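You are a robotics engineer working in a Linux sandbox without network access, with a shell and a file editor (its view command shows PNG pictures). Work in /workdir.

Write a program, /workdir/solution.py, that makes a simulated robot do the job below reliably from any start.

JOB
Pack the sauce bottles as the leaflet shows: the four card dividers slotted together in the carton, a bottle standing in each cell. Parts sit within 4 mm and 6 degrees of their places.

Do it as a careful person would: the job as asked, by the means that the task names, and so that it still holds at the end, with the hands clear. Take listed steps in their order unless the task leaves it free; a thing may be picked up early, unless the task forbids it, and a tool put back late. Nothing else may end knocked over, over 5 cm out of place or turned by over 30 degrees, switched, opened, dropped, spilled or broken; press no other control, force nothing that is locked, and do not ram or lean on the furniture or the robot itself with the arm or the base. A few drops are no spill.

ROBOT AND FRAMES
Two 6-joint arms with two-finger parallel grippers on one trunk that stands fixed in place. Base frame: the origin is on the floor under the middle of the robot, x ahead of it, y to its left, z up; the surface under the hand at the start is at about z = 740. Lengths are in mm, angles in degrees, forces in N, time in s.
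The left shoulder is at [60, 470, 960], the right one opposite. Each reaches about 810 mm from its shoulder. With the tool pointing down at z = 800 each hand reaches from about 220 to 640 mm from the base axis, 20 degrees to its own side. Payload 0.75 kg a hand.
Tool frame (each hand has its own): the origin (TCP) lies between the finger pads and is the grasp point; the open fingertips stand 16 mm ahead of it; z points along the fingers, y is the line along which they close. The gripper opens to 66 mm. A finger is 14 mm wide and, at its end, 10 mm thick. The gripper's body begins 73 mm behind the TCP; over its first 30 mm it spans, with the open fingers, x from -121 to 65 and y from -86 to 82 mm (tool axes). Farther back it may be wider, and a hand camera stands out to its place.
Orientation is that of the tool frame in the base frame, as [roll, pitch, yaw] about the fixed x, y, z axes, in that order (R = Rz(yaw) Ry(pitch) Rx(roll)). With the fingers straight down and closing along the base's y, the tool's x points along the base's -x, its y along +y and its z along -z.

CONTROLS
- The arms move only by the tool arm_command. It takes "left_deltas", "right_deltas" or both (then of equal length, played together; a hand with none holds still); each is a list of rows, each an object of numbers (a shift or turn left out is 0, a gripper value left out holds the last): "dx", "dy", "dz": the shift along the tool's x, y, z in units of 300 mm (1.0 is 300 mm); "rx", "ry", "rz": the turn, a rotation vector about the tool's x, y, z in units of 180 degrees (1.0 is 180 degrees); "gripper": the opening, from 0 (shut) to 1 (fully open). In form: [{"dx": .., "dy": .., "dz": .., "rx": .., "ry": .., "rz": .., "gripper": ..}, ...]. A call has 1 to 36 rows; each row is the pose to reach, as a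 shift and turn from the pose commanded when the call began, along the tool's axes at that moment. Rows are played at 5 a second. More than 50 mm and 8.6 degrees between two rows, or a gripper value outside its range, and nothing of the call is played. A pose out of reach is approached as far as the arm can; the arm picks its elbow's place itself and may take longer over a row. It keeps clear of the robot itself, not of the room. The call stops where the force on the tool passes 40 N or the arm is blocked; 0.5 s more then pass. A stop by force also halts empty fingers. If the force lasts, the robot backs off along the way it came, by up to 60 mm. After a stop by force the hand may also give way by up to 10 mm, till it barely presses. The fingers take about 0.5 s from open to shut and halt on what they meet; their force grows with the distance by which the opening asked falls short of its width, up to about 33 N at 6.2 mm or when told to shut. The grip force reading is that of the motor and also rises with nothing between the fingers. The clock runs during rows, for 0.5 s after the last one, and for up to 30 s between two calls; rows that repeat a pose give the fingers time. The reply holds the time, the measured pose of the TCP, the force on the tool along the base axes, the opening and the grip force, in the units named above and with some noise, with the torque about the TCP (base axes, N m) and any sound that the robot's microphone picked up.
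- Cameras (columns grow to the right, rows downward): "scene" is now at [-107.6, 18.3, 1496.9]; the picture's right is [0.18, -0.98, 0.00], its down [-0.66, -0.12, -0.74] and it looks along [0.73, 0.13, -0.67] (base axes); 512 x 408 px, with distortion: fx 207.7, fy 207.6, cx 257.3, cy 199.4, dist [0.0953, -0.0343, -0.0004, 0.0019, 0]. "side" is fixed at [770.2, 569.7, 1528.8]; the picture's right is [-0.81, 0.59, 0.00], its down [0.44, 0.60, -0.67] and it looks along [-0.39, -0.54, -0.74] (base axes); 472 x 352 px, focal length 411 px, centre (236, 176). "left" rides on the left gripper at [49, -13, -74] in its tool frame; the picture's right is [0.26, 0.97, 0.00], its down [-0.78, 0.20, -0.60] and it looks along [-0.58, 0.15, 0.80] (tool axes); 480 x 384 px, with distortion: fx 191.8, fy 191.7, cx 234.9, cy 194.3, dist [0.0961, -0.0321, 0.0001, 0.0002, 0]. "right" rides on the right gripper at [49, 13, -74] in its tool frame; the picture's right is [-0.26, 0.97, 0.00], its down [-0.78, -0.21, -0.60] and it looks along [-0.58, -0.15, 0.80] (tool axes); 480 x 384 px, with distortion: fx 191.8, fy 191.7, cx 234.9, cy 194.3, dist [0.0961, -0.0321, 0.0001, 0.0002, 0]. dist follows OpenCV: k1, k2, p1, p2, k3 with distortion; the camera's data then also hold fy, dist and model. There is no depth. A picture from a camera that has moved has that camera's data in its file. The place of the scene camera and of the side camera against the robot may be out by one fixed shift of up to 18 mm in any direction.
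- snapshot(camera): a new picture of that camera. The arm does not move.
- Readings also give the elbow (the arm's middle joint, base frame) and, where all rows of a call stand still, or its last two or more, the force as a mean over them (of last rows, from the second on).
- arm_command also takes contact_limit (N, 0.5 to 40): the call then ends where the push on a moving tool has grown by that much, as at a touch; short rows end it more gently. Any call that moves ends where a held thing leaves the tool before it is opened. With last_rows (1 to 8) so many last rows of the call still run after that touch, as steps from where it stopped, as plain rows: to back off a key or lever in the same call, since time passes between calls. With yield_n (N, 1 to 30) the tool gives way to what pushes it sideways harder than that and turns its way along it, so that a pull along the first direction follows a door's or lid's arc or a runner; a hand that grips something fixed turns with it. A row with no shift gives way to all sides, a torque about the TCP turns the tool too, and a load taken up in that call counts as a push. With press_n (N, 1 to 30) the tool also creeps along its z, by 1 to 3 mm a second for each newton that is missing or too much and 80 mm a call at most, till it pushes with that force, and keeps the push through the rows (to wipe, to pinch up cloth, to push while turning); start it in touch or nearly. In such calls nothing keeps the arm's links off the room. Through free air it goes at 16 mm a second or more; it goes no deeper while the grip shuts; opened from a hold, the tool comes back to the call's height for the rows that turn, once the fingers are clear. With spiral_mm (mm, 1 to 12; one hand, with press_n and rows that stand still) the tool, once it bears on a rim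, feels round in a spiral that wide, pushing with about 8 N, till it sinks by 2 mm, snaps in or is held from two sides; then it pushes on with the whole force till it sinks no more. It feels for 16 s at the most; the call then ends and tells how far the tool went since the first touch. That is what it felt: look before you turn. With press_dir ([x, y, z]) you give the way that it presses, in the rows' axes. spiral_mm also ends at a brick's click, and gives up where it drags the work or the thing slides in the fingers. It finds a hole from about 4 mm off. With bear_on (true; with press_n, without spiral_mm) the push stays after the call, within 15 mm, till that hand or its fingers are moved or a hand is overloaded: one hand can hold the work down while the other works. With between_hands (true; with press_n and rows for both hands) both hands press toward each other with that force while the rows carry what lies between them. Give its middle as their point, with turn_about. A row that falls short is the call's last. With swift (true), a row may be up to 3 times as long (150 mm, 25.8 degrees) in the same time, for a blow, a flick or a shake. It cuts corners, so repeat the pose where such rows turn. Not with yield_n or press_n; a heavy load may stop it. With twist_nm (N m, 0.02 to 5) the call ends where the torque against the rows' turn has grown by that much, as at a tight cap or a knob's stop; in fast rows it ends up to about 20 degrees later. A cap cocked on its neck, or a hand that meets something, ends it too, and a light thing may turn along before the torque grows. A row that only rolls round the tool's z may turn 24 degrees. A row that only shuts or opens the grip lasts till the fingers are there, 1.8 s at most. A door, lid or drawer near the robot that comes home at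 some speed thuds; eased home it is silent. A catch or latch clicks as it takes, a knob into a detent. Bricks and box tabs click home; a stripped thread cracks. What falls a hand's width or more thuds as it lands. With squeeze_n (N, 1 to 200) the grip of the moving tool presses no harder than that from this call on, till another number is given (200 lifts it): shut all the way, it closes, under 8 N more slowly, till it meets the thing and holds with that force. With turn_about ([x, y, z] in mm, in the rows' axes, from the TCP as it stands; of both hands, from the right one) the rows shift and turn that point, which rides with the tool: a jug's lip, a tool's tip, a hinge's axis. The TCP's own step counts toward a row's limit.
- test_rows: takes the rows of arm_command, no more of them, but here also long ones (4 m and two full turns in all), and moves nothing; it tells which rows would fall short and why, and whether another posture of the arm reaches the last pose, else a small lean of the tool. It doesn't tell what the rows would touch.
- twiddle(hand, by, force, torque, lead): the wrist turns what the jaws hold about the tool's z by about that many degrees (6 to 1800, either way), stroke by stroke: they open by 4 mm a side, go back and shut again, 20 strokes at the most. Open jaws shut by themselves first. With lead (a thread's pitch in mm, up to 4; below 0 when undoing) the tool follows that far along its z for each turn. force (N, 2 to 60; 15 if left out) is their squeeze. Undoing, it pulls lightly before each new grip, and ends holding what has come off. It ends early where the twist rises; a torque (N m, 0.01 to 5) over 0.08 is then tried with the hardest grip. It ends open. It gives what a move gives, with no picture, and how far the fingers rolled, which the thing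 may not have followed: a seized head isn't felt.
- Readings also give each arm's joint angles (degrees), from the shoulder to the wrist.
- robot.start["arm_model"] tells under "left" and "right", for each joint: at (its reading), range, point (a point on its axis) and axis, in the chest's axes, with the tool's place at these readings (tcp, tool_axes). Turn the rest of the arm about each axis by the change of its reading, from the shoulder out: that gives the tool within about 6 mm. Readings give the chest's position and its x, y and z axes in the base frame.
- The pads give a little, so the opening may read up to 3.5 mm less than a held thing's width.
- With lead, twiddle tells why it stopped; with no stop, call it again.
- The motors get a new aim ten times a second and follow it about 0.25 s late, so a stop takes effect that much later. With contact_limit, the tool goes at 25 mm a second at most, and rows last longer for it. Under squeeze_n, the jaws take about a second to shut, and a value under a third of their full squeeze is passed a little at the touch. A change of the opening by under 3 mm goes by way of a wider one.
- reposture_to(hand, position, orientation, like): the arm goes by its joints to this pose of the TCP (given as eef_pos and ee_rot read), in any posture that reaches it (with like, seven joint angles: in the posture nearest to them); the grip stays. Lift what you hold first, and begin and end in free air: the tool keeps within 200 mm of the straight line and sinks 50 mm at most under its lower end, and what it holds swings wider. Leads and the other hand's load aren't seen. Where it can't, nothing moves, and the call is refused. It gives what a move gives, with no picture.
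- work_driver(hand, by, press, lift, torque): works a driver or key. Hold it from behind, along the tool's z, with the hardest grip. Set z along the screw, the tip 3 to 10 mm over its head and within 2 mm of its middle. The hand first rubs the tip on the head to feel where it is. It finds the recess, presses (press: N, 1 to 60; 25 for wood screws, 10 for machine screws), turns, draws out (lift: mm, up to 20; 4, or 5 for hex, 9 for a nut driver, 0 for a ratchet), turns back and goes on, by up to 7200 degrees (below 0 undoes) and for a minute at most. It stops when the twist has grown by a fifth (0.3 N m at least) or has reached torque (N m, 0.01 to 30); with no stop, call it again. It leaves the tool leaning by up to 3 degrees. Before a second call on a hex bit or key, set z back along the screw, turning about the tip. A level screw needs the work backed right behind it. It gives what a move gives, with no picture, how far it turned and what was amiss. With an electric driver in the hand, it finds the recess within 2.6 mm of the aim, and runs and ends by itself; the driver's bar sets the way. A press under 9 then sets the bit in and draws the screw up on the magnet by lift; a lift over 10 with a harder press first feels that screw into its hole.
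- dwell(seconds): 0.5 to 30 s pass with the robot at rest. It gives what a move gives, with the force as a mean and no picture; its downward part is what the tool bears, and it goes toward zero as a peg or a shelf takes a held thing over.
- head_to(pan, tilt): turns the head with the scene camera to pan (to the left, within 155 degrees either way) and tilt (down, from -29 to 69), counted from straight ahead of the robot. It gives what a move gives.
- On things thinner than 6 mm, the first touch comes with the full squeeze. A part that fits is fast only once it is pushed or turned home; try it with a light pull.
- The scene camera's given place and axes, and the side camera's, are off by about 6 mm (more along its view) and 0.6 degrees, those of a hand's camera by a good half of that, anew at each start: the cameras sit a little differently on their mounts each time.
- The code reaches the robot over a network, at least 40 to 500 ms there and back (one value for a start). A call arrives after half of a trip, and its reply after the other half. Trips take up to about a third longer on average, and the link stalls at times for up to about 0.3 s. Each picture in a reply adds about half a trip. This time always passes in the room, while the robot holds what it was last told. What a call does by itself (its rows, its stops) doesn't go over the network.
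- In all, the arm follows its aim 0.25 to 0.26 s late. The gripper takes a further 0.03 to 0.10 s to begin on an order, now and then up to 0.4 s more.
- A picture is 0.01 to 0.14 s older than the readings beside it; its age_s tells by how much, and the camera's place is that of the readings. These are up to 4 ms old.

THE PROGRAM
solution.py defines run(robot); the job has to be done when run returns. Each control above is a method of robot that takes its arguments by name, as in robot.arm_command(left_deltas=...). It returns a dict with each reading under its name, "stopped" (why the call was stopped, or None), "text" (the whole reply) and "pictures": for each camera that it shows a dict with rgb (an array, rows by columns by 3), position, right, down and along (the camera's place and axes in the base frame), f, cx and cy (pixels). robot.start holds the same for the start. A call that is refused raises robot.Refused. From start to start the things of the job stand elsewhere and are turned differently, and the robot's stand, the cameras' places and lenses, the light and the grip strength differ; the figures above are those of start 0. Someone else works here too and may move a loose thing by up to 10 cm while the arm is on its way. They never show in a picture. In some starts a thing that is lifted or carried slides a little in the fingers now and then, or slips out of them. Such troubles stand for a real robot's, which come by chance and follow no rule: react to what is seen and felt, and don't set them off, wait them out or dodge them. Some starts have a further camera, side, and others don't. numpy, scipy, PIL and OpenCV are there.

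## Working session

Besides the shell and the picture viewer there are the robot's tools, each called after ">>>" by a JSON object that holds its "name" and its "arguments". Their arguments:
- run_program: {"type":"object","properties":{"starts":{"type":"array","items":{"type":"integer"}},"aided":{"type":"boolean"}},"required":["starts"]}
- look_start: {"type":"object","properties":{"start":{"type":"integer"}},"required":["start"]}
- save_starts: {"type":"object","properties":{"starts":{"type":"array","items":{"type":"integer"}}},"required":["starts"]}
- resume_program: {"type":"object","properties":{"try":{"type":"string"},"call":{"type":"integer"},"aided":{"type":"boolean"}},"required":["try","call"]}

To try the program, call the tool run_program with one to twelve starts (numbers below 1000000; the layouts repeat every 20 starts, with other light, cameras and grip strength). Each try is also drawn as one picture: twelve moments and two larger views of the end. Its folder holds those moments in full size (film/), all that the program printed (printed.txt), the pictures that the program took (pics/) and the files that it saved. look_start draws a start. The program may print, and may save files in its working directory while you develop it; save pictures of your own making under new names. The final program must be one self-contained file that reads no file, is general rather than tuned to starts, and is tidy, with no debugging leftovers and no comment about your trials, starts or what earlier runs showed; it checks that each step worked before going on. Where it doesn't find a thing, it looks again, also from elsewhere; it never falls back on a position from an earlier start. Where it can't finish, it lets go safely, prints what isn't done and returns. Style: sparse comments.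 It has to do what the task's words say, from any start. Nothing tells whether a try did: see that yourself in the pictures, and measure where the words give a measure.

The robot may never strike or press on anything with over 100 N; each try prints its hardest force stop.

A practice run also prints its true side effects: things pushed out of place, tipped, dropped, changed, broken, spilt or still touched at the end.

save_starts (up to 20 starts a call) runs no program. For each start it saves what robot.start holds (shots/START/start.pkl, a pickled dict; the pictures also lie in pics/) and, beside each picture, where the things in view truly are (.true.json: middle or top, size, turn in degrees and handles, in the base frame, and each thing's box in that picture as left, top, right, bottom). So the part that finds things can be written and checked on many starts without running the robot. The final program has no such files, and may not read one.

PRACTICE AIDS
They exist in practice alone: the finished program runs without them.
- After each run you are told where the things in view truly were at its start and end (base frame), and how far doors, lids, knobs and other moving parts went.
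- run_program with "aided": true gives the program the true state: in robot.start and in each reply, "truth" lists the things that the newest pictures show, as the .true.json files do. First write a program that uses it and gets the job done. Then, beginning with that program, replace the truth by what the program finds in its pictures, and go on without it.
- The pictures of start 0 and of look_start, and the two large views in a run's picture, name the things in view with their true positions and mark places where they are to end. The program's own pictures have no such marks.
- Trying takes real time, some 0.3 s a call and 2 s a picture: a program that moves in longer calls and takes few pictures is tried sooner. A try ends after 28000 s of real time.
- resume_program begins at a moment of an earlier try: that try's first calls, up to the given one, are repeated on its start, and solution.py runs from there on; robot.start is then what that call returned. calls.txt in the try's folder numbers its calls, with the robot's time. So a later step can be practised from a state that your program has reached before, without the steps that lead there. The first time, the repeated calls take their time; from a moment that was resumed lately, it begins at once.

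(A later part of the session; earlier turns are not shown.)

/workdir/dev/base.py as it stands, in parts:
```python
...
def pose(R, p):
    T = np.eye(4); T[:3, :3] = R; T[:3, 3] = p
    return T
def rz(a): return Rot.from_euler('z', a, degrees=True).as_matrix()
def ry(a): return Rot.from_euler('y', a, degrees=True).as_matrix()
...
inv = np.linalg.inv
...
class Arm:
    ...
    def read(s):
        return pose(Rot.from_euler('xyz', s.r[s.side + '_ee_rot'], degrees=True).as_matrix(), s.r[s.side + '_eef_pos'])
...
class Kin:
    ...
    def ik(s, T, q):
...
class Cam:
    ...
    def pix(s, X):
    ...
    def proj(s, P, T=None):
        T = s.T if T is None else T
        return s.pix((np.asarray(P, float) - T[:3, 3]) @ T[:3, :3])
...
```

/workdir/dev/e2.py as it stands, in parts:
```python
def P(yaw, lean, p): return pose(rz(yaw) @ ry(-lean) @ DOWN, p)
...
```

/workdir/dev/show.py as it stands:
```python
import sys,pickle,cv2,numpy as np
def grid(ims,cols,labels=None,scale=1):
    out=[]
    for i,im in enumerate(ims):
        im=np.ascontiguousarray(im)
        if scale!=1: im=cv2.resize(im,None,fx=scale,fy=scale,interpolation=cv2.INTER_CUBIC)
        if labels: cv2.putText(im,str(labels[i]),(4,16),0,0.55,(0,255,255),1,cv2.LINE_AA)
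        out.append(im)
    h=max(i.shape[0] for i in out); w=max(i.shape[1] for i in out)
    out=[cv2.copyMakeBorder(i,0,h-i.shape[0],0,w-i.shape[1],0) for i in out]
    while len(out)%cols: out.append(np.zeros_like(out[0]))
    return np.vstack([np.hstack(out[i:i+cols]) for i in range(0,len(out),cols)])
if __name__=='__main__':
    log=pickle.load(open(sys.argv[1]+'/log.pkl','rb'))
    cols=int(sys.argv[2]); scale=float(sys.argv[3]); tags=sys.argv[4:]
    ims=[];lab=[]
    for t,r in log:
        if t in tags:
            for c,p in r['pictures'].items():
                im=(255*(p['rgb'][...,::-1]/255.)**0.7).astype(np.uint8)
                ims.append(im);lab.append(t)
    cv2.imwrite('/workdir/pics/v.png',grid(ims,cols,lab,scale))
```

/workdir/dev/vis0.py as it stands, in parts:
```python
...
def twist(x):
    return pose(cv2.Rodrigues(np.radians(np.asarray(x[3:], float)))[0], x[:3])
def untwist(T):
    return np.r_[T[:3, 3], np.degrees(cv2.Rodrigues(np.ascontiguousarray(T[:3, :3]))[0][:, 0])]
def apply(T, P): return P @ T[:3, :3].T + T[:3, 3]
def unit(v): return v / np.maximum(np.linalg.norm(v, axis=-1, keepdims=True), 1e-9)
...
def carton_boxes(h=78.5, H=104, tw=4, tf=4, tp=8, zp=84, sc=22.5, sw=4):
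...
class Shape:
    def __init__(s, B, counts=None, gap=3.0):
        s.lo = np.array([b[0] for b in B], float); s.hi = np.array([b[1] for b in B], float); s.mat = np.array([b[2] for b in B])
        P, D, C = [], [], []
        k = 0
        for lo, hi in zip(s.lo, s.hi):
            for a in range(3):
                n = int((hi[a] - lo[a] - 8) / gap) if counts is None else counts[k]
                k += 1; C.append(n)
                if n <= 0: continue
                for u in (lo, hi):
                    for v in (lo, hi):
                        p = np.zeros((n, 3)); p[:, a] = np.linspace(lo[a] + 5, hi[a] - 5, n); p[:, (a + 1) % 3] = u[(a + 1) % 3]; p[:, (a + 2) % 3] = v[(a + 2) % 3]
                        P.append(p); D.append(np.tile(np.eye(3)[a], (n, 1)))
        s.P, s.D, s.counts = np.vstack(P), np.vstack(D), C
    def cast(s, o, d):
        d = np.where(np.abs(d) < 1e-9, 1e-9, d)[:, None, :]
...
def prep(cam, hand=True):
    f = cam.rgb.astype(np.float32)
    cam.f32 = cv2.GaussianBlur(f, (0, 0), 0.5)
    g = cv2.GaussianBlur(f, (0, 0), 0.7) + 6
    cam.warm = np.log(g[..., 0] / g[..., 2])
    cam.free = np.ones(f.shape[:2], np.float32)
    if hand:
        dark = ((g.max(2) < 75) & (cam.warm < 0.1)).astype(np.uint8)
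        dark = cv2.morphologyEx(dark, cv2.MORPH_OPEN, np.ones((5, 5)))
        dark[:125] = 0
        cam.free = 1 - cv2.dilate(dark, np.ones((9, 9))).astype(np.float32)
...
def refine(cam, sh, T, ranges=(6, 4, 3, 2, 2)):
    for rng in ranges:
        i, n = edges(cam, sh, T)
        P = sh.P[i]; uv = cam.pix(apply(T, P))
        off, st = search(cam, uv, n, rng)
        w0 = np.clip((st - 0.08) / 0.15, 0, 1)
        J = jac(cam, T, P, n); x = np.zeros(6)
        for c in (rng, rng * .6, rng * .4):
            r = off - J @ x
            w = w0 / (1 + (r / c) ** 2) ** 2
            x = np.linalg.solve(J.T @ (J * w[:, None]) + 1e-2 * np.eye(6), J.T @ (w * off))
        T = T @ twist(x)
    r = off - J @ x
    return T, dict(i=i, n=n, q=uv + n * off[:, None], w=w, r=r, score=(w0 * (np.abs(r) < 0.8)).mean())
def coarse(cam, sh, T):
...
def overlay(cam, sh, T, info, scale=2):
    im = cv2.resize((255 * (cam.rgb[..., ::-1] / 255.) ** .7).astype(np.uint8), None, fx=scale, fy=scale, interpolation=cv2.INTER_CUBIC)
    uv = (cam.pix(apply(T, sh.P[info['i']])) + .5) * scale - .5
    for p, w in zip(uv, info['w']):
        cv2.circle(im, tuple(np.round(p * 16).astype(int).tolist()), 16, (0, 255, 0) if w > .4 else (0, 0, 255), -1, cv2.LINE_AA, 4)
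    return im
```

View /workdir/pics/v.png

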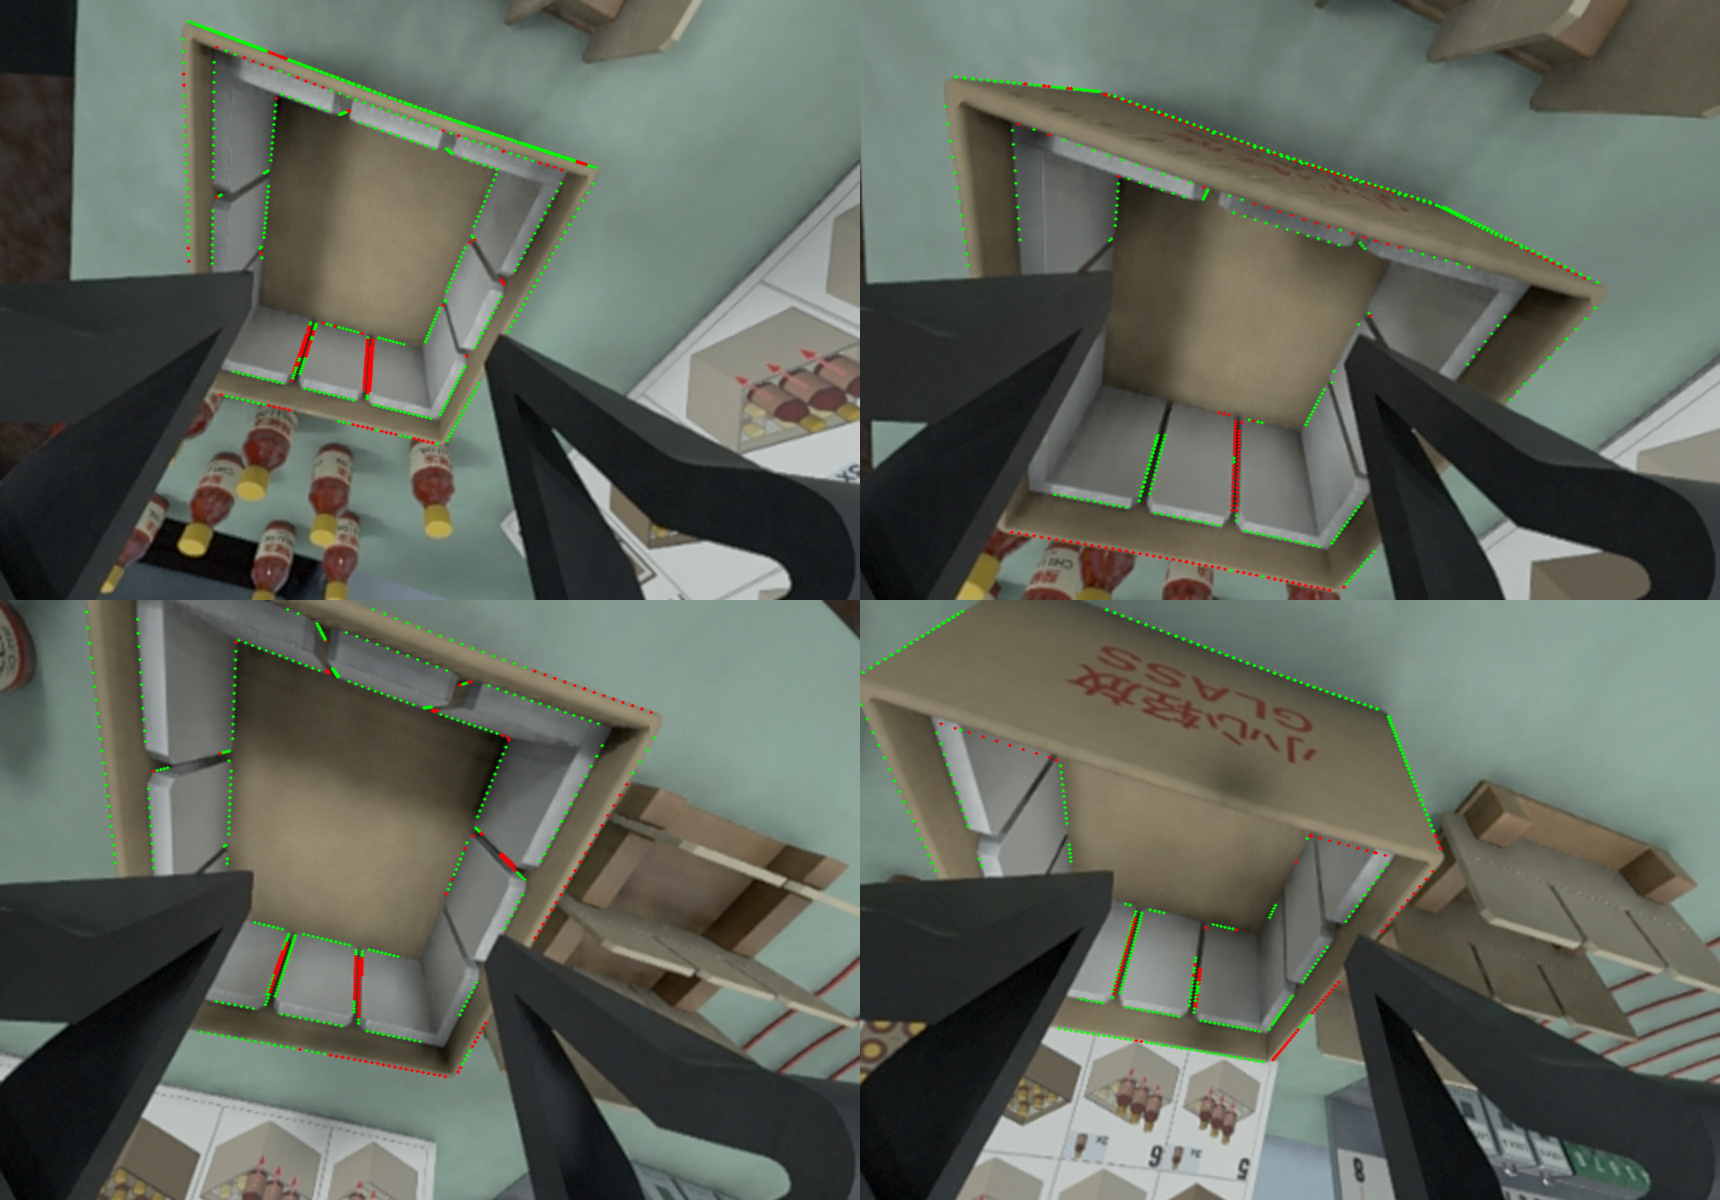

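```bash
cd /workdir; python3 - <<'E'
s=open('dev/vis0.py').read()
s=s.replace("P, D, C = [], [], []","P, D, C, U, M = [], [], [], [], []")
s=s.replace("for lo, hi in zip(s.lo, s.hi):","for lo, hi, m in zip(s.lo, s.hi, s.mat):")
s=s.replace("P.append(p); D.append(np.tile(np.eye(3)[a], (n, 1)))","P.append(p); D.append(np.tile(np.eye(3)[a], (n, 1)))\n                        w = np.zeros(3); w[(a + 1) % 3] = 1 if u is hi else -1; w[(a + 2) % 3] = 1 if v is hi else -1\n                        U.append(np.tile(w, (n, 1))); M.append(np.full(n, m))")
s=s.replace("s.P, s.D, s.counts = np.vstack(P), np.vstack(D), C","s.P, s.D, s.counts, s.U, s.M = np.vstack(P), np.vstack(D), C, np.vstack(U), np.concatenate(M)\n        s.rad = np.zeros(len(s.P))\n    def pts(s, T, i):\n        N = unit(np.cross(s.P[i] - inv(T)[:3, 3], s.D[i]))\n        N = N * np.sign((N * s.U[i]).sum(1))[:, None]\n        sil = ((N * s.U[i]) >= -1e-9).all(1)\n        return s.P[i] + (s.rad[i] * sil)[:, None] * (N - s.U[i])")
s=s.replace("P = sh.P[i]; uv","P = sh.pts(T, i); uv")
s=s.replace("apply(T, sh.P[info['i']])","apply(T, sh.pts(T, info['i']))")
s=s.replace("g.max(2) < 75","g.max(2) < 62")
open('dev/vis0.py','w').write(s)
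E
cat > /tmp/c.py <<'E'
exec(open('/workdir/dev/base.py').read()); exec(open('/workdir/dev/vis0.py').read())
import sys,time; sys.path.insert(0,'/workdir/dev')
from show import grid
from scipy.optimize import least_squares
np.set_printoptions(precision=2,suppress=True,linewidth=150)
LL=pickle.load(open('/workdir/runs/004_start6/log.pkl','rb')); log=dict(LL)
W=pose(rz(-79),[417,15,740])
par=np.array([104,4,4,7,84,23,4.,1.5,0.5,0,0.5])
counts=Shape(carton_boxes(78.5,*par[:7])).counts
def mk(p):
    s=Shape(carton_boxes(78.5,*p[:7]),counts); s.rad=np.where(s.M==1,np.where(s.P[:,2]>p[0]-.01,p[7],p[10]),p[8]); return s
sh=mk(par)
tags=['box%d'%i for i in range(8)]+['jit0','jit5']
cams=[];Ts=[]
for t in tags:
    c=Cam(log[t]['pictures']['left']); prep(c); t0=time.time()
    T,info=refine(c,sh,coarse(c,sh,inv(c.T)@W)[0][1])
    cams.append(c);Ts.append(T)
n=len(par)
for it in range(4):
    out=[refine(c,sh,T,(4,3,3) if it<1 else (2,2)) for c,T in zip(cams,Ts)]
    def f(x):
        s2=mk(x[:n])
        return np.concatenate([(((c.pix(apply(T@twist(x[n+6*k:n+6+6*k]),s2.pts(T,i['i'])))-i['q'])*i['n']).sum(1)+x[9])*np.sqrt(i['w']) for k,(c,(T,i)) in enumerate(zip(cams,out))])
    r=least_squares(f,np.r_[par,np.zeros(6*len(cams))],loss='soft_l1',f_scale=0.5,max_nfev=6)
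    par=r.x[:n]; Ts=[o[0]@twist(r.x[n+6*k:n+6+6*k]) for k,o in enumerate(out)]
    sh=mk(par)
    print(par,np.array([o[1]['score'] for o in out]),np.median(np.abs(r.fun)))
for t,c,T in zip(tags,cams,Ts):
    print(t,untwist(inv(c.T)@W@inv(T)))
E0=inv(cams[-1].T)@W@inv(Ts[-1])
for i in range(24):
    r=log['jit%d'%i]; c=Cam(r['pictures']['left']); prep(c)
    T,info=refine(c,sh,inv(c.T@E0)@W,(4,3,2,2))
    M=pose(Rot.from_euler('xyz',[-36.67,0,75.15],degrees=True).as_matrix(),[48.5,-12.9,-73.9])
    A=W@inv(T)@inv(M); B=c.T@inv(M)
    print(i,A[:3,3]-B[:3,3],Rot.from_matrix(A[:3,:3]@B[:3,:3].T).as_rotvec(degrees=True),'%.2f'%info['score'],np.array(r['arm']['left_force']),B[:3,3]-r['arm']['left_eef_pos'])
E
python3 /tmp/c.py
```

```text
[103.85   3.84   4.94   7.19  85.5   23.1    3.71  -0.05   0.67  -0.14   3.03] [0.73 0.76 0.81 0.83 0.74 0.8  0.74 0.69 0.78 0.77] 0.13510494930180972
[103.61   3.75   4.66   7.32  85.6   23.11   3.5   -0.29   0.79  -0.19   3.2 ] [0.74 0.77 0.85 0.83 0.74 0.84 0.8  0.72 0.8  0.78] 0.12584093965003199
[103.38   3.67   4.39   7.41  85.64  23.11   3.36  -0.56   0.9   -0.22   3.21] [0.75 0.76 0.88 0.86 0.71 0.82 0.78 0.71 0.8  0.79] 0.13178151522006887
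[103.21   3.6    4.17   7.48  85.67  23.1    3.28  -0.8    0.98  -0.23   3.14] [0.78 0.76 0.9  0.83 0.71 0.81 0.77 0.71 0.78 0.81] 0.1313770508886671
box0 [ 3.65  1.62 -7.19  0.29 -1.45 -1.4 ]
box1 [ 3.85  1.41 -7.15  0.21 -1.38 -1.61]
box2 [ 3.46  1.68 -7.24  0.24 -1.26 -1.78]
box3 [ 4.3   4.36 -6.58  1.2  -0.99 -1.26]
box4 [ 0.19  8.73 -4.31  1.96  0.75  0.11]
box5 [ 0.15  9.31 -3.85  2.13  0.99  0.03]
box6 [ 0.53  7.94 -0.49  1.85  1.64  0.12]
box7 [ 2.2   2.82 -7.43 -0.14 -0.46 -2.03]
jit0 [ 3.3   2.35 -7.33  0.17 -1.07 -1.74]
jit5 [ 3.38  2.66 -7.48  0.19 -1.1  -1.76]
0 [-0.07  4.24  6.41] [-0.77  1.88  0.43] 0.77 [-3.3  4.9 -3.7] [-0.14 -0.31  0.73]
1 [-0.06  4.25  6.56] [-0.82  1.82  0.53] 0.76 [  9.7 -10.6  -0.2] [-0.23  0.1  -0.07]
2 [0.22 4.27 6.44] [-0.76  1.95  0.56] 0.82 [ 8.4 -9.9 -0.5] [-0.51  0.51  0.03]
3 [-0.33  4.01  6.52] [-0.82  1.84  0.38] 0.80 [-7.2  9.4 -0.9] [ 0.32  0.69 -0.12]
4 [0.15 4.11 6.58] [-0.78  1.91  0.48] 0.76 [ 2.3 -3.7  2.5] [0.   0.23 0.03]
5 [0.07 4.14 6.76] [-0.76  1.9   0.43] 0.80 [-5.8  7.4 -1.3] [-0.57  0.13  0.03]
6 [-0.57  4.14  6.15] [-0.7   1.84  0.44] 0.81 [-4.3  5.5 -3.2] [-0.3  -0.01  0.22]
7 [-0.09  3.83  6.73] [-0.82  1.82  0.34] 0.76 [-2.6  1.7  0.3] [-0.28  0.3   0.02]
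8 [-0.05  4.05  6.54] [-0.88  1.84  0.43] 0.77 [  9.1 -10.7   0.2] [-0.29 -0.    0.01]
9 [0.04 4.13 6.42] [-0.72  1.89  0.52] 0.81 [  9.3 -10.8  -0.7] [-0.27  0.62 -0.18]
10 [0.15 4.12 6.8 ] [-0.65  1.96  0.36] 0.78 [-2.5  1.7  0.4] [-0.23  0.12  0.2 ]
11 [-0.29  4.09  6.68] [-0.87  1.75  0.49] 0.73 [  9.8 -10.3  -0.3] [-0.18  0.18  0.21]
12 [-0.4   3.99  6.59] [-0.77  1.84  0.38] 0.76 [-7.4  9.  -1.6] [0.21 0.08 0.36]
13 [-0.26  4.27  6.51] [-0.9   1.83  0.49] 0.76 [ 7.8 -7.9 -0.6] [-0.02  0.48  0.17]
14 [-0.15  4.08  6.27] [-0.75  1.88  0.43] 0.82 [-6.3  8.4 -1.9] [-0.54  0.17  0.05]
15 [0.01 4.23 6.67] [-0.8   1.85  0.49] 0.77 [ 6.5 -6.2  0.9] [-0.47  0.05 -0.03]
16 [0.16 4.17 6.81] [-0.81  1.92  0.51] 0.78 [-8.   9.2 -1.8] [-0.25  0.24  0.07]
17 [-0.32  4.07  6.43] [-0.75  1.88  0.49] 0.79 [-2.7  3.4 -3.1] [-0.14  0.18  0.18]
18 [-0.06  4.36  6.55] [-0.78  1.88  0.52] 0.81 [ 9.6 -9.9  0.6] [-0.43  0.3  -0.16]
19 [0.09 3.84 6.65] [-0.64  1.94  0.22] 0.70 [-5.2  4.6  0.2] [-0.17 -0.01  0.53]
20 [0.17 4.19 6.73] [-0.85  1.84  0.48] 0.74 [ 8.1 -8.3 -0.5] [-0.41  0.27  0.06]
21 [-0.03  4.19  6.48] [-0.76  1.86  0.59] 0.80 [  9.2 -10.5  -0.2] [-0.49  0.05 -0.26]
22 [-0.15  4.06  6.93] [-0.86  1.87  0.33] 0.79 [-8.1  9.  -1.2] [-0.11  0.07  0.  ]
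23 [-0.03  4.19  6.54] [-0.8   1.88  0.51] 0.81 [ 9.3 -9.9 -0.1] [-0.33  0.07  0.03]
```

```bash
cd /workdir; cat > /tmp/d.py <<'E'
exec(open('/workdir/dev/base.py').read())
np.set_printoptions(precision=2,suppress=True,linewidth=170,floatmode='fixed',sign=' ')
LL=pickle.load(open('/workdir/runs/004_start6/log.pkl','rb'))
st=LL[0][1]; K={s:Kin(st,s) for s in('left','right')}
prev={}
n=0
for t,g in LL:
    if t!='go': continue
    s=g['side']; r=g['r']; k=K[s]
    q0=np.array(r[s+'_joint angles'])[k.idx]
    T=pose(Rot.from_euler('xyz',r[s+'_ee_rot'],degrees=True).as_matrix(),r[s+'_eef_pos'])
    q=k.ik(T,q0); qc=k.ik(g['cmd'],q0)
    n+=1
    if s in prev and (n<30 and n%2 or 39<n<66 or 73<n<100): print(n,s[0],'dcmd',qc-prev[s][1],'err',q-qc,'dq',q-prev[s][0])
    prev[s]=(q,qc)
E
python3 /tmp/d.py | sed 's/  */ /g'
```

```text
3 l dcmd [ 2.13 -4.99 28.84 -5.81 -23.87 5.61] err [-0.04 0.88 -0.14 0.66 0.53 -0.09] dq [ 2.61 -3.58 27.36 -5.55 -22.76 5.04]
5 l dcmd [ -7.50 -12.69 12.32 11.38 -1.74 -15.60] err [ 0.07 1.04 -0.06 0.74 0.04 -0.18] dq [ -7.33 -11.12 11.54 11.42 -1.65 -15.33]
9 r dcmd [ -5.33 -12.01 5.57 8.75 4.86 -11.95] err [ 0.22 1.41 -0.35 -0.96 0.01 0.76] dq [ -5.09 -10.45 4.95 8.62 4.77 -11.27]
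11 r dcmd [ -3.76 -37.62 40.66 55.65 23.29 -92.00] err [ 0.04 0.80 -0.33 -0.98 -0.68 0.59] dq [ -3.94 -38.23 40.68 55.62 22.60 -92.16]
13 l dcmd [-0.00 0.00 -0.00 0.00 0.00 -0.00] err [-0.24 -0.50 0.42 -0.25 -0.08 0.46] dq [ 0.00 0.07 -0.13 -0.14 0.09 0.00]
15 r dcmd [ -5.66 -1.07 22.31 -44.69 -3.44 101.42] err [ 0.39 -0.85 -0.15 -0.05 -0.30 -0.19] dq [ -5.31 -2.71 22.49 -43.76 -3.06 100.64]
17 r dcmd [ 1.50 -19.21 32.98 -15.39 -43.45 16.26] err [-0.83 0.43 -0.63 2.92 -0.01 -3.37] dq [ 0.27 -18.28 31.89 -12.48 -43.61 12.30]
19 r dcmd [ -4.47 43.53 -53.55 7.13 28.75 16.41] err [ 0.32 -0.29 -0.06 -0.18 0.32 -0.46] dq [ -3.93 43.79 -54.53 7.18 29.70 15.71]
21 r dcmd [-0.00 -0.00 0.00 0.00 -0.00 -0.00] err [ 0.28 -0.20 -0.23 -0.16 0.39 -0.39] dq [-0.01 0.04 -0.07 -0.00 0.03 -0.01]
23 r dcmd [-0.00 -0.00 0.00 -0.00 -0.00 -0.00] err [ 0.26 -0.18 -0.33 -0.20 0.37 -0.42] dq [-0.01 0.06 -0.12 -0.00 0.06 -0.01]
25 l dcmd [-0.00 0.00 -0.00 0.00 0.00 0.00] err [ 0.03 -0.39 0.62 0.64 -0.34 -0.67] dq [-0.04 0.10 -0.14 0.12 0.11 -0.01]
27 l dcmd [-0.00 -0.00 0.00 0.00 -0.00 0.00] err [ 0.03 -0.26 0.41 0.61 -0.25 -0.47] dq [-0.02 -0.02 -0.01 0.09 -0.01 -0.00]
29 l dcmd [ 29.96 18.58 -33.25 -6.93 -4.12 -48.82] err [ 0.09 -1.28 2.12 -0.04 -0.97 0.39] dq [ 30.05 17.48 -31.41 -7.70 -4.94 -47.96]
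40 l dcmd [-0.16 0.35 -0.62 0.02 0.28 -0.14] err [ 0.28 -0.49 0.41 0.10 -0.10 0.06] dq [-0.01 0.27 -0.65 -0.01 0.38 0.03]
41 l dcmd [-0.16 0.35 -0.63 0.02 0.29 -0.14] err [ 0.33 -0.49 0.42 0.07 -0.12 0.21] dq [-0.11 0.34 -0.61 -0.00 0.27 0.02]
42 l dcmd [-0.16 0.36 -0.64 0.02 0.30 -0.14] err [ 0.28 -0.61 0.64 0.08 -0.22 0.16] dq [-0.20 0.23 -0.42 0.03 0.20 -0.19]
43 l dcmd [-0.16 0.36 -0.65 0.02 0.30 -0.13] err [ 0.38 -0.51 0.50 0.01 -0.10 0.28] dq [-0.06 0.47 -0.79 -0.05 0.41 -0.01]
44 l dcmd [ 0.16 -0.36 0.65 -0.02 -0.30 0.13] err [ 0.19 -0.15 -0.15 0.09 0.12 0.09] dq [-0.04 -0.01 0.00 0.06 -0.08 -0.05]
45 l dcmd [ 0.16 -0.36 0.64 -0.02 -0.30 0.14] err [ 0.02 0.24 -0.42 0.12 0.02 -0.09] dq [-0.01 0.03 0.37 0.01 -0.39 -0.05]
46 l dcmd [ 0.16 -0.35 0.63 -0.02 -0.29 0.14] err [-0.10 0.51 -0.31 0.05 -0.05 -0.13] dq [ 0.03 -0.08 0.74 -0.08 -0.36 0.09]
47 l dcmd [ 0.16 -0.35 0.62 -0.02 -0.28 0.14] err [-0.27 0.94 -0.24 0.12 -0.05 -0.26] dq [-0.00 0.09 0.69 0.05 -0.28 0.01]
48 l dcmd [ 0.16 -0.34 0.61 -0.02 -0.28 0.14] err [-0.42 1.19 -0.44 0.12 0.14 -0.41] dq [ 0.01 -0.09 0.41 -0.02 -0.10 -0.01]
49 l dcmd [ 0.16 -0.34 0.60 -0.02 -0.28 0.14] err [-0.33 0.88 0.12 0.09 -0.25 -0.34] dq [ 0.25 -0.65 1.16 -0.05 -0.66 0.21]
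50 l dcmd [ 0.16 -0.33 0.59 -0.02 -0.27 0.14] err [-0.49 1.04 -0.14 0.11 -0.14 -0.49] dq [ 0.00 -0.17 0.33 0.00 -0.16 -0.01]
51 l dcmd [ 0.16 -0.33 0.58 -0.02 -0.27 0.14] err [-0.31 0.96 -0.06 0.09 -0.16 -0.31] dq [ 0.34 -0.41 0.66 -0.04 -0.29 0.32]
52 l dcmd [-0.16 0.33 -0.58 0.02 0.27 -0.14] err [-0.15 0.63 0.52 0.10 -0.28 -0.18] dq [-0.00 -0.01 0.00 0.03 0.14 -0.01]
53 l dcmd [-0.16 0.33 -0.59 0.02 0.27 -0.14] err [ 0.01 0.21 0.93 0.04 -0.42 0.00] dq [ 0.00 -0.09 -0.18 -0.04 0.13 0.04]
54 l dcmd [-0.14 -0.38 0.67 0.03 -0.28 -0.17] err [ 0.16 0.58 0.24 0.01 -0.12 0.18] dq [ 0.00 -0.01 -0.03 -0.00 0.03 0.00]
55 l dcmd [-0.14 -0.37 0.66 0.03 -0.27 -0.18] err [ 0.33 0.96 -0.11 -0.05 -0.07 0.26] dq [ 0.02 0.02 0.30 -0.04 -0.23 -0.09]
56 l dcmd [-0.15 -0.37 0.65 0.03 -0.27 -0.18] err [ 0.33 1.03 -0.24 -0.06 -0.01 0.27] dq [-0.15 -0.30 0.52 0.03 -0.20 -0.17]
57 l dcmd [-0.15 -0.36 0.64 0.03 -0.26 -0.18] err [ 0.35 1.01 -0.08 -0.05 -0.14 0.18] dq [-0.13 -0.38 0.80 0.04 -0.39 -0.27]
58 l dcmd [-0.15 -0.36 0.63 0.03 -0.26 -0.18] err [ 0.35 1.07 -0.30 -0.05 0.02 0.20] dq [-0.14 -0.30 0.41 0.02 -0.10 -0.15]
59 l dcmd [-0.15 -0.35 0.62 0.03 -0.25 -0.18] err [ 0.39 1.08 -0.26 -0.06 -0.04 0.23] dq [-0.12 -0.34 0.66 0.02 -0.31 -0.15]
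60 l dcmd [ 0.15 0.35 -0.62 -0.03 0.25 0.18] err [ 0.20 0.75 0.31 0.01 -0.12 0.01] dq [-0.03 0.02 -0.05 0.04 0.17 -0.04]
61 l dcmd [ 0.15 0.36 -0.63 -0.03 0.26 0.18] err [ 0.07 0.34 0.53 0.05 -0.14 -0.12] dq [ 0.01 -0.06 -0.40 0.01 0.23 0.05]
62 l dcmd [ 0.15 0.36 -0.64 -0.03 0.26 0.18] err [-0.10 -0.10 0.94 0.06 -0.45 -0.29] dq [-0.02 -0.08 -0.23 -0.01 -0.05 0.01]
63 l dcmd [ 0.15 0.37 -0.65 -0.03 0.27 0.18] err [-0.22 -0.37 0.96 0.10 -0.41 -0.40] dq [ 0.02 0.10 -0.63 0.00 0.31 0.07]
64 l dcmd [ 0.14 0.37 -0.66 -0.03 0.27 0.18] err [-0.37 -0.66 1.02 0.09 -0.55 -0.42] dq [-0.01 0.08 -0.59 -0.04 0.14 0.15]
65 l dcmd [ 0.14 0.38 -0.67 -0.03 0.28 0.17] err [-0.31 -0.54 0.72 0.07 -0.38 -0.34] dq [ 0.20 0.50 -0.97 -0.04 0.44 0.25]
74 l dcmd [ 0.00 -0.04 -0.30 -0.01 0.35 0.03] err [-0.07 0.23 0.88 0.06 -0.37 -0.18] dq [ 0.04 -0.05 -0.07 -0.06 0.21 0.06]
75 l dcmd [ 0.00 -0.04 -0.31 -0.01 0.35 0.03] err [-0.06 0.24 0.86 0.06 -0.36 -0.17] dq [ 0.01 -0.03 -0.33 -0.01 0.36 0.04]
76 l dcmd [-0.00 0.04 0.31 0.01 -0.35 -0.03] err [-0.06 0.23 0.46 0.05 0.05 -0.13] dq [-0.00 0.03 -0.09 -0.00 0.06 0.00]
77 l dcmd [-0.00 0.04 0.30 0.01 -0.35 -0.03] err [-0.08 0.20 0.11 0.09 -0.04 -0.13] dq [-0.01 0.02 -0.04 0.04 -0.43 -0.02]
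78 l dcmd [-0.00 0.05 0.30 0.01 -0.35 -0.03] err [-0.09 0.17 -0.26 0.10 0.15 -0.10] dq [-0.01 0.01 -0.08 0.02 -0.16 -0.01]
79 l dcmd [-0.00 0.05 0.29 0.01 -0.34 -0.03] err [-0.08 0.03 -0.19 0.08 -0.14 -0.08] dq [ 0.01 -0.09 0.37 -0.01 -0.64 -0.01]
80 l dcmd [-0.00 0.05 0.29 0.01 -0.34 -0.03] err [-0.07 0.07 -0.35 0.08 -0.02 -0.07] dq [ 0.01 0.09 0.12 0.00 -0.22 -0.01]
81 l dcmd [-0.00 0.06 0.29 0.01 -0.34 -0.03] err [-0.09 0.03 -0.53 0.08 0.20 -0.06] dq [-0.02 0.02 0.11 0.01 -0.12 -0.03]
82 l dcmd [-0.00 0.06 0.28 0.01 -0.34 -0.03] err [-0.08 -0.04 -0.32 0.06 0.04 0.04] dq [ 0.01 -0.01 0.50 -0.01 -0.50 0.06]
83 l dcmd [-0.00 0.06 0.28 0.01 -0.34 -0.03] err [-0.08 -0.06 -0.29 0.03 -0.10 0.04] dq [-0.00 0.04 0.30 -0.02 -0.48 -0.03]
84 l dcmd [ 0.00 -0.06 -0.28 -0.01 0.34 0.03] err [-0.09 0.04 -0.05 0.07 -0.30 -0.01] dq [-0.00 0.04 -0.04 0.03 0.14 -0.01]
85 l dcmd [ 0.00 -0.06 -0.28 -0.01 0.34 0.03] err [-0.06 -0.00 0.37 0.09 -0.32 -0.02] dq [ 0.02 -0.10 0.14 0.01 0.32 0.02]
86 l dcmd [ 0.29 -0.23 -0.33 -0.86 0.07 0.95] err [-0.37 0.21 0.69 0.23 -0.30 -0.40] dq [-0.02 -0.02 -0.02 -0.72 0.08 0.56]
87 l dcmd [-1.55 -1.06 3.68 1.78 -4.02 -2.68] err [ 0.23 1.23 -0.36 0.01 0.13 0.08] dq [-0.94 -0.04 2.63 1.57 -3.59 -2.20]
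88 l dcmd [ 2.44 -1.47 3.09 -0.79 -1.14 1.97] err [-0.17 1.19 -0.43 0.20 0.08 -0.52] dq [ 2.04 -1.50 3.02 -0.60 -1.20 1.37]
89 l dcmd [-1.02 2.70 -6.39 -2.40 5.90 0.79] err [ 0.22 -0.61 0.74 0.37 -0.29 -0.27] dq [-0.62 0.89 -5.22 -2.24 5.54 1.04]
90 l dcmd [-0.78 -0.29 1.58 2.82 -3.55 -1.64] err [ 0.32 -0.13 -0.34 0.01 0.23 0.11] dq [-0.68 0.20 0.51 2.46 -3.03 -1.26]
91 l dcmd [ 1.33 0.25 -1.41 -1.04 3.31 2.00] err [-0.25 -0.29 0.66 -0.04 -0.35 -0.23] dq [ 0.76 0.10 -0.41 -1.09 2.72 1.66]
92 l dcmd [ 0.86 -0.28 -0.66 -3.06 0.44 2.97] err [-0.34 0.07 0.65 0.34 -0.34 -0.25] dq [ 0.78 0.08 -0.67 -2.69 0.46 2.95]
93 l dcmd [-3.13 1.55 -1.97 5.27 1.19 -2.87] err [ 0.27 -0.54 0.51 -0.15 -0.21 0.46] dq [-2.53 0.94 -2.11 4.79 1.32 -2.17]
94 l dcmd [-0.29 -2.09 3.79 -0.27 -3.92 -2.70] err [ 0.29 1.07 -0.25 0.15 0.41 0.31] dq [-0.27 -0.48 3.04 0.03 -3.30 -2.84]
95 l dcmd [ 3.01 -1.14 1.63 -3.52 0.33 1.56] err [-0.11 1.08 -0.48 0.15 0.16 -0.38] dq [ 2.61 -1.12 1.40 -3.52 0.08 0.87]
96 l dcmd [-0.80 2.54 -5.85 2.91 3.48 -0.22] err [ 0.24 -0.30 0.09 -0.06 0.33 -0.25] dq [-0.45 1.16 -5.28 2.70 3.65 -0.09]
97 l dcmd [-2.51 -2.50 6.05 1.85 -5.51 -1.98] err [-0.10 0.97 -0.20 0.02 0.21 0.03] dq [-2.85 -1.24 5.76 1.93 -5.64 -1.71]
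98 l dcmd [ 1.79 1.50 -4.17 -2.25 2.64 2.83] err [-0.37 -0.50 0.36 0.38 0.18 -0.34] dq [ 1.53 0.03 -3.62 -1.89 2.61 2.46]
99 l dcmd [-0.74 -2.41 5.96 0.33 -2.13 -4.11] err [ 0.15 1.05 -0.18 0.15 0.11 0.12] dq [-0.23 -0.85 5.42 0.10 -2.19 -3.66]
```

```bash
cd /workdir
python3 - <<'E'
import sys; sys.path.insert(0,'dev')
from show import *
log=dict(pickle.load(open('runs/004_start6/log.pkl','rb')))
l3=dict(pickle.load(open('runs/003_start6/log.pkl','rb')))
g=lambda a:(255*(a[...,::-1]/255.)**0.7).astype(np.uint8)
ims=[g(log['bot3']['pictures']['right']['rgb'][70:215,190:280]),g(log['bot2']['pictures']['right']['rgb'][55:200,185:275]),g(l3['rack_b']['pictures']['left']['rgb'][45:190,110:320])]
cv2.imwrite('pics/v.png',np.hstack([cv2.resize(i,None,fx=4.5,fy=4.5,interpolation=cv2.INTER_CUBIC) for i in ims]))
E
```

```text
(no output)
```

View /workdir/pics/v.png

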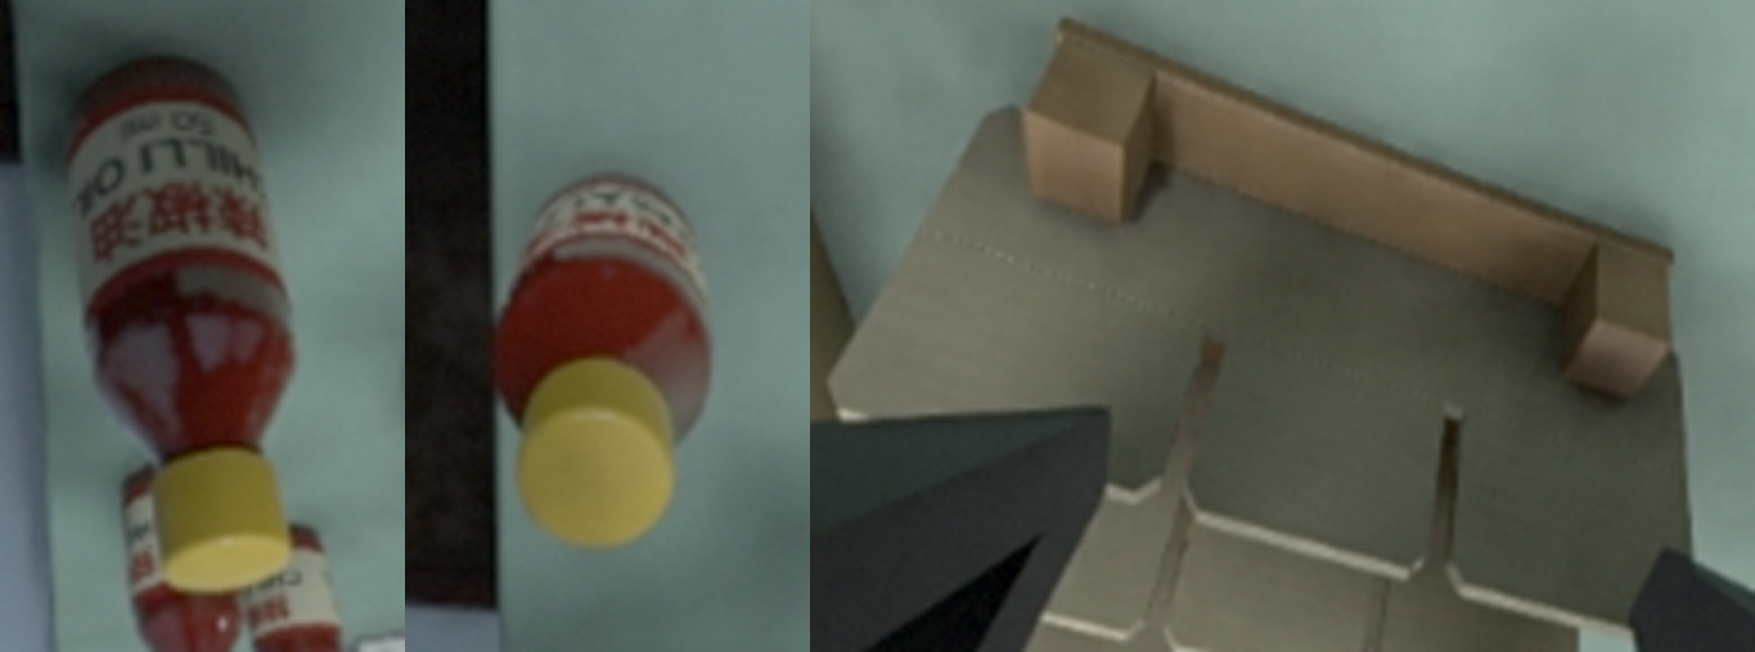

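```bash
cd /workdir; cat > /tmp/e.py <<'E'
exec(open('/workdir/dev/base.py').read())
from scipy.optimize import least_squares
np.set_printoptions(precision=2,suppress=True,linewidth=170)
LL=pickle.load(open('/workdir/runs/004_start6/log.pkl','rb'))
D=[(g['side'],g['r']) for t,g in LL if t=='go']
for s in range(20):
    d=pickle.load(open(f'/workdir/shots/{s}/start.pkl','rb')); D+=[('left',d),('right',d)]
    if s%4==0: print(d['chest position'],d['arm_model']['left']['point'][1],d['arm_model']['right']['point'][1])
def fk(x,side,q):
    s=-1 if side=='left' else 1
    R=rz(s*q[0]); p=np.array([60,-470*s,960.])+R@ry(q[1])@[x[0],0,x[1]]
    R=R@ry(q[1]+q[3]); p=p+R[:,2]*x[2]
    R=R@rz(s*q[4])@ry(q[5])@rz(s*q[6]); return p+R@[x[4],x[5],x[3]],R
def f(x):
    o=[]
    for side,r in D:
        p,R=fk(x,side,r[side+'_joint angles'])
        o.append(np.r_[p-r[side+'_eef_pos'],Rot.from_matrix(R@Rot.from_euler('xyz',r[side+'_ee_rot'],degrees=True).as_matrix().T).as_rotvec(degrees=True)])
    return np.ravel(o)
r=least_squares(f,[59.55,300,300,200,0,0]); print(r.x,r.fun.reshape(-1,6).std(0),r.fun.reshape(-1,6).mean(0))
E
python3 /tmp/e.py
cat > /tmp/f.py <<'E'
exec(open('/workdir/dev/base.py').read()); exec(open('/workdir/dev/vis0.py').read())
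from scipy.optimize import least_squares
np.set_printoptions(precision=2,suppress=True,linewidth=170)
log=dict(pickle.load(open('/workdir/runs/004_start6/log.pkl','rb')))
M=pose(Rot.from_euler('xyz',[-36.67,0,75.15],degrees=True).as_matrix(),[48.5,-12.9,-73.9])
c=Cam(log['lfin1']['pictures']['left'])
def tri(obs):
    f=lambda p:np.concatenate([c.proj(p+[0,y,0],M)-uv for y,uv in obs])
    r=least_squares(f,np.array([0,0,0.])); return r.x,np.abs(r.fun).max()
def px(u,v,k): return np.array([(u-960*(k%2))/2-.25,(v-568*(k//2))/2+100-.25])
print('A tip top',tri([(-33,px(352,72,0)),(-16.45,px(1377,89,1))]))
print('A tip low',tri([(-33,px(352,105,0)),(-16.45,px(1372,122,1))]))
print('A hole tip',tri([(-33,px(323,128,0)),(-16.45,px(1360,147,1))]))
print('A hole low',tri([(-33,px(141,441,0)),(-16.45,px(1238,450,1))]))
print('B tip top',tri([(33,px(599,136,0)),(16.45,px(1502,121,1))]))
print('B tip low',tri([(33,px(585,168,0)),(16.45,px(1493,153,1))]))
print('B hole tip',tri([(33,px(614,192,0)),(16.45,px(1511,180,1))]))
print('B hole low',tri([(33,px(696,496,0)),(16.45,px(1561,483,1)),(0,px(492,1036,2))]))
print('B bulge',tri([(33,px(775,264,0)),(16.45,px(1640,240,1)),(0,px(548,781,2))]))
print('A bulge out',tri([(-16.45,px(1040,96,1)),(0,px(305,712,2))]))
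print('A base',tri([(-16.45,px(1205,315,1)),(0,px(462,905,2))]))
E
python3 /tmp/f.py
```

```text
[-0.0, 0.1, 959.9] [60.0, 470.0, 0.0] [60.0, -470.0, 0.0]
[-0.0, -0.0, 960.0] [60.0, 470.0, 0.0] [60.0, -470.0, 0.0]
[-0.1, -0.1, 960.1] [60.0, 470.0, 0.0] [60.0, -470.0, 0.0]
[-0.1, 0.0, 960.0] [60.0, 470.0, 0.0] [60.0, -470.0, 0.0]
[0.1, 0.0, 960.0] [60.0, 470.0, 0.0] [60.0, -470.0, 0.0]
[ 59.6  300.07 299.89 199.78  -0.11   0.  ] [0.24 0.24 0.31 0.05 0.06 0.06] [ 0.01  0.   -0.    0.02  0.02 -0.02]
A tip top (array([ 6.86,  0.17, 22.91]), np.float64(0.036214235719683074))
A tip low (array([-3.32,  0.43, 24.44]), np.float64(0.5983915525885664))
A hole tip (array([ 2.14, -0.4 ,  0.98]), np.float64(0.36046619921540923))
A hole low (array([-17.64,  -6.1 , -51.14]), np.float64(0.182612980215481))
B tip top (array([ 7.73,  1.29, 19.85]), np.float64(0.33069922790855344))
B tip low (array([-4.  ,  3.46, 22.53]), np.float64(0.756052256686786))
B hole tip (array([0.94, 3.78, 3.35]), np.float64(0.4538159511353399))
B hole low (array([-15.7 ,   7.57, -51.72]), np.float64(1.424077881949188))
B bulge (array([ 19.72,   5.85, -35.68]), np.float64(5.453290545020991))
A bulge out (array([ 28.  , -22.52, -44.03]), np.float64(0.25578782470606143))
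A base (array([ 20.28,  -6.17, -55.78]), np.float64(1.929256029105602))
```

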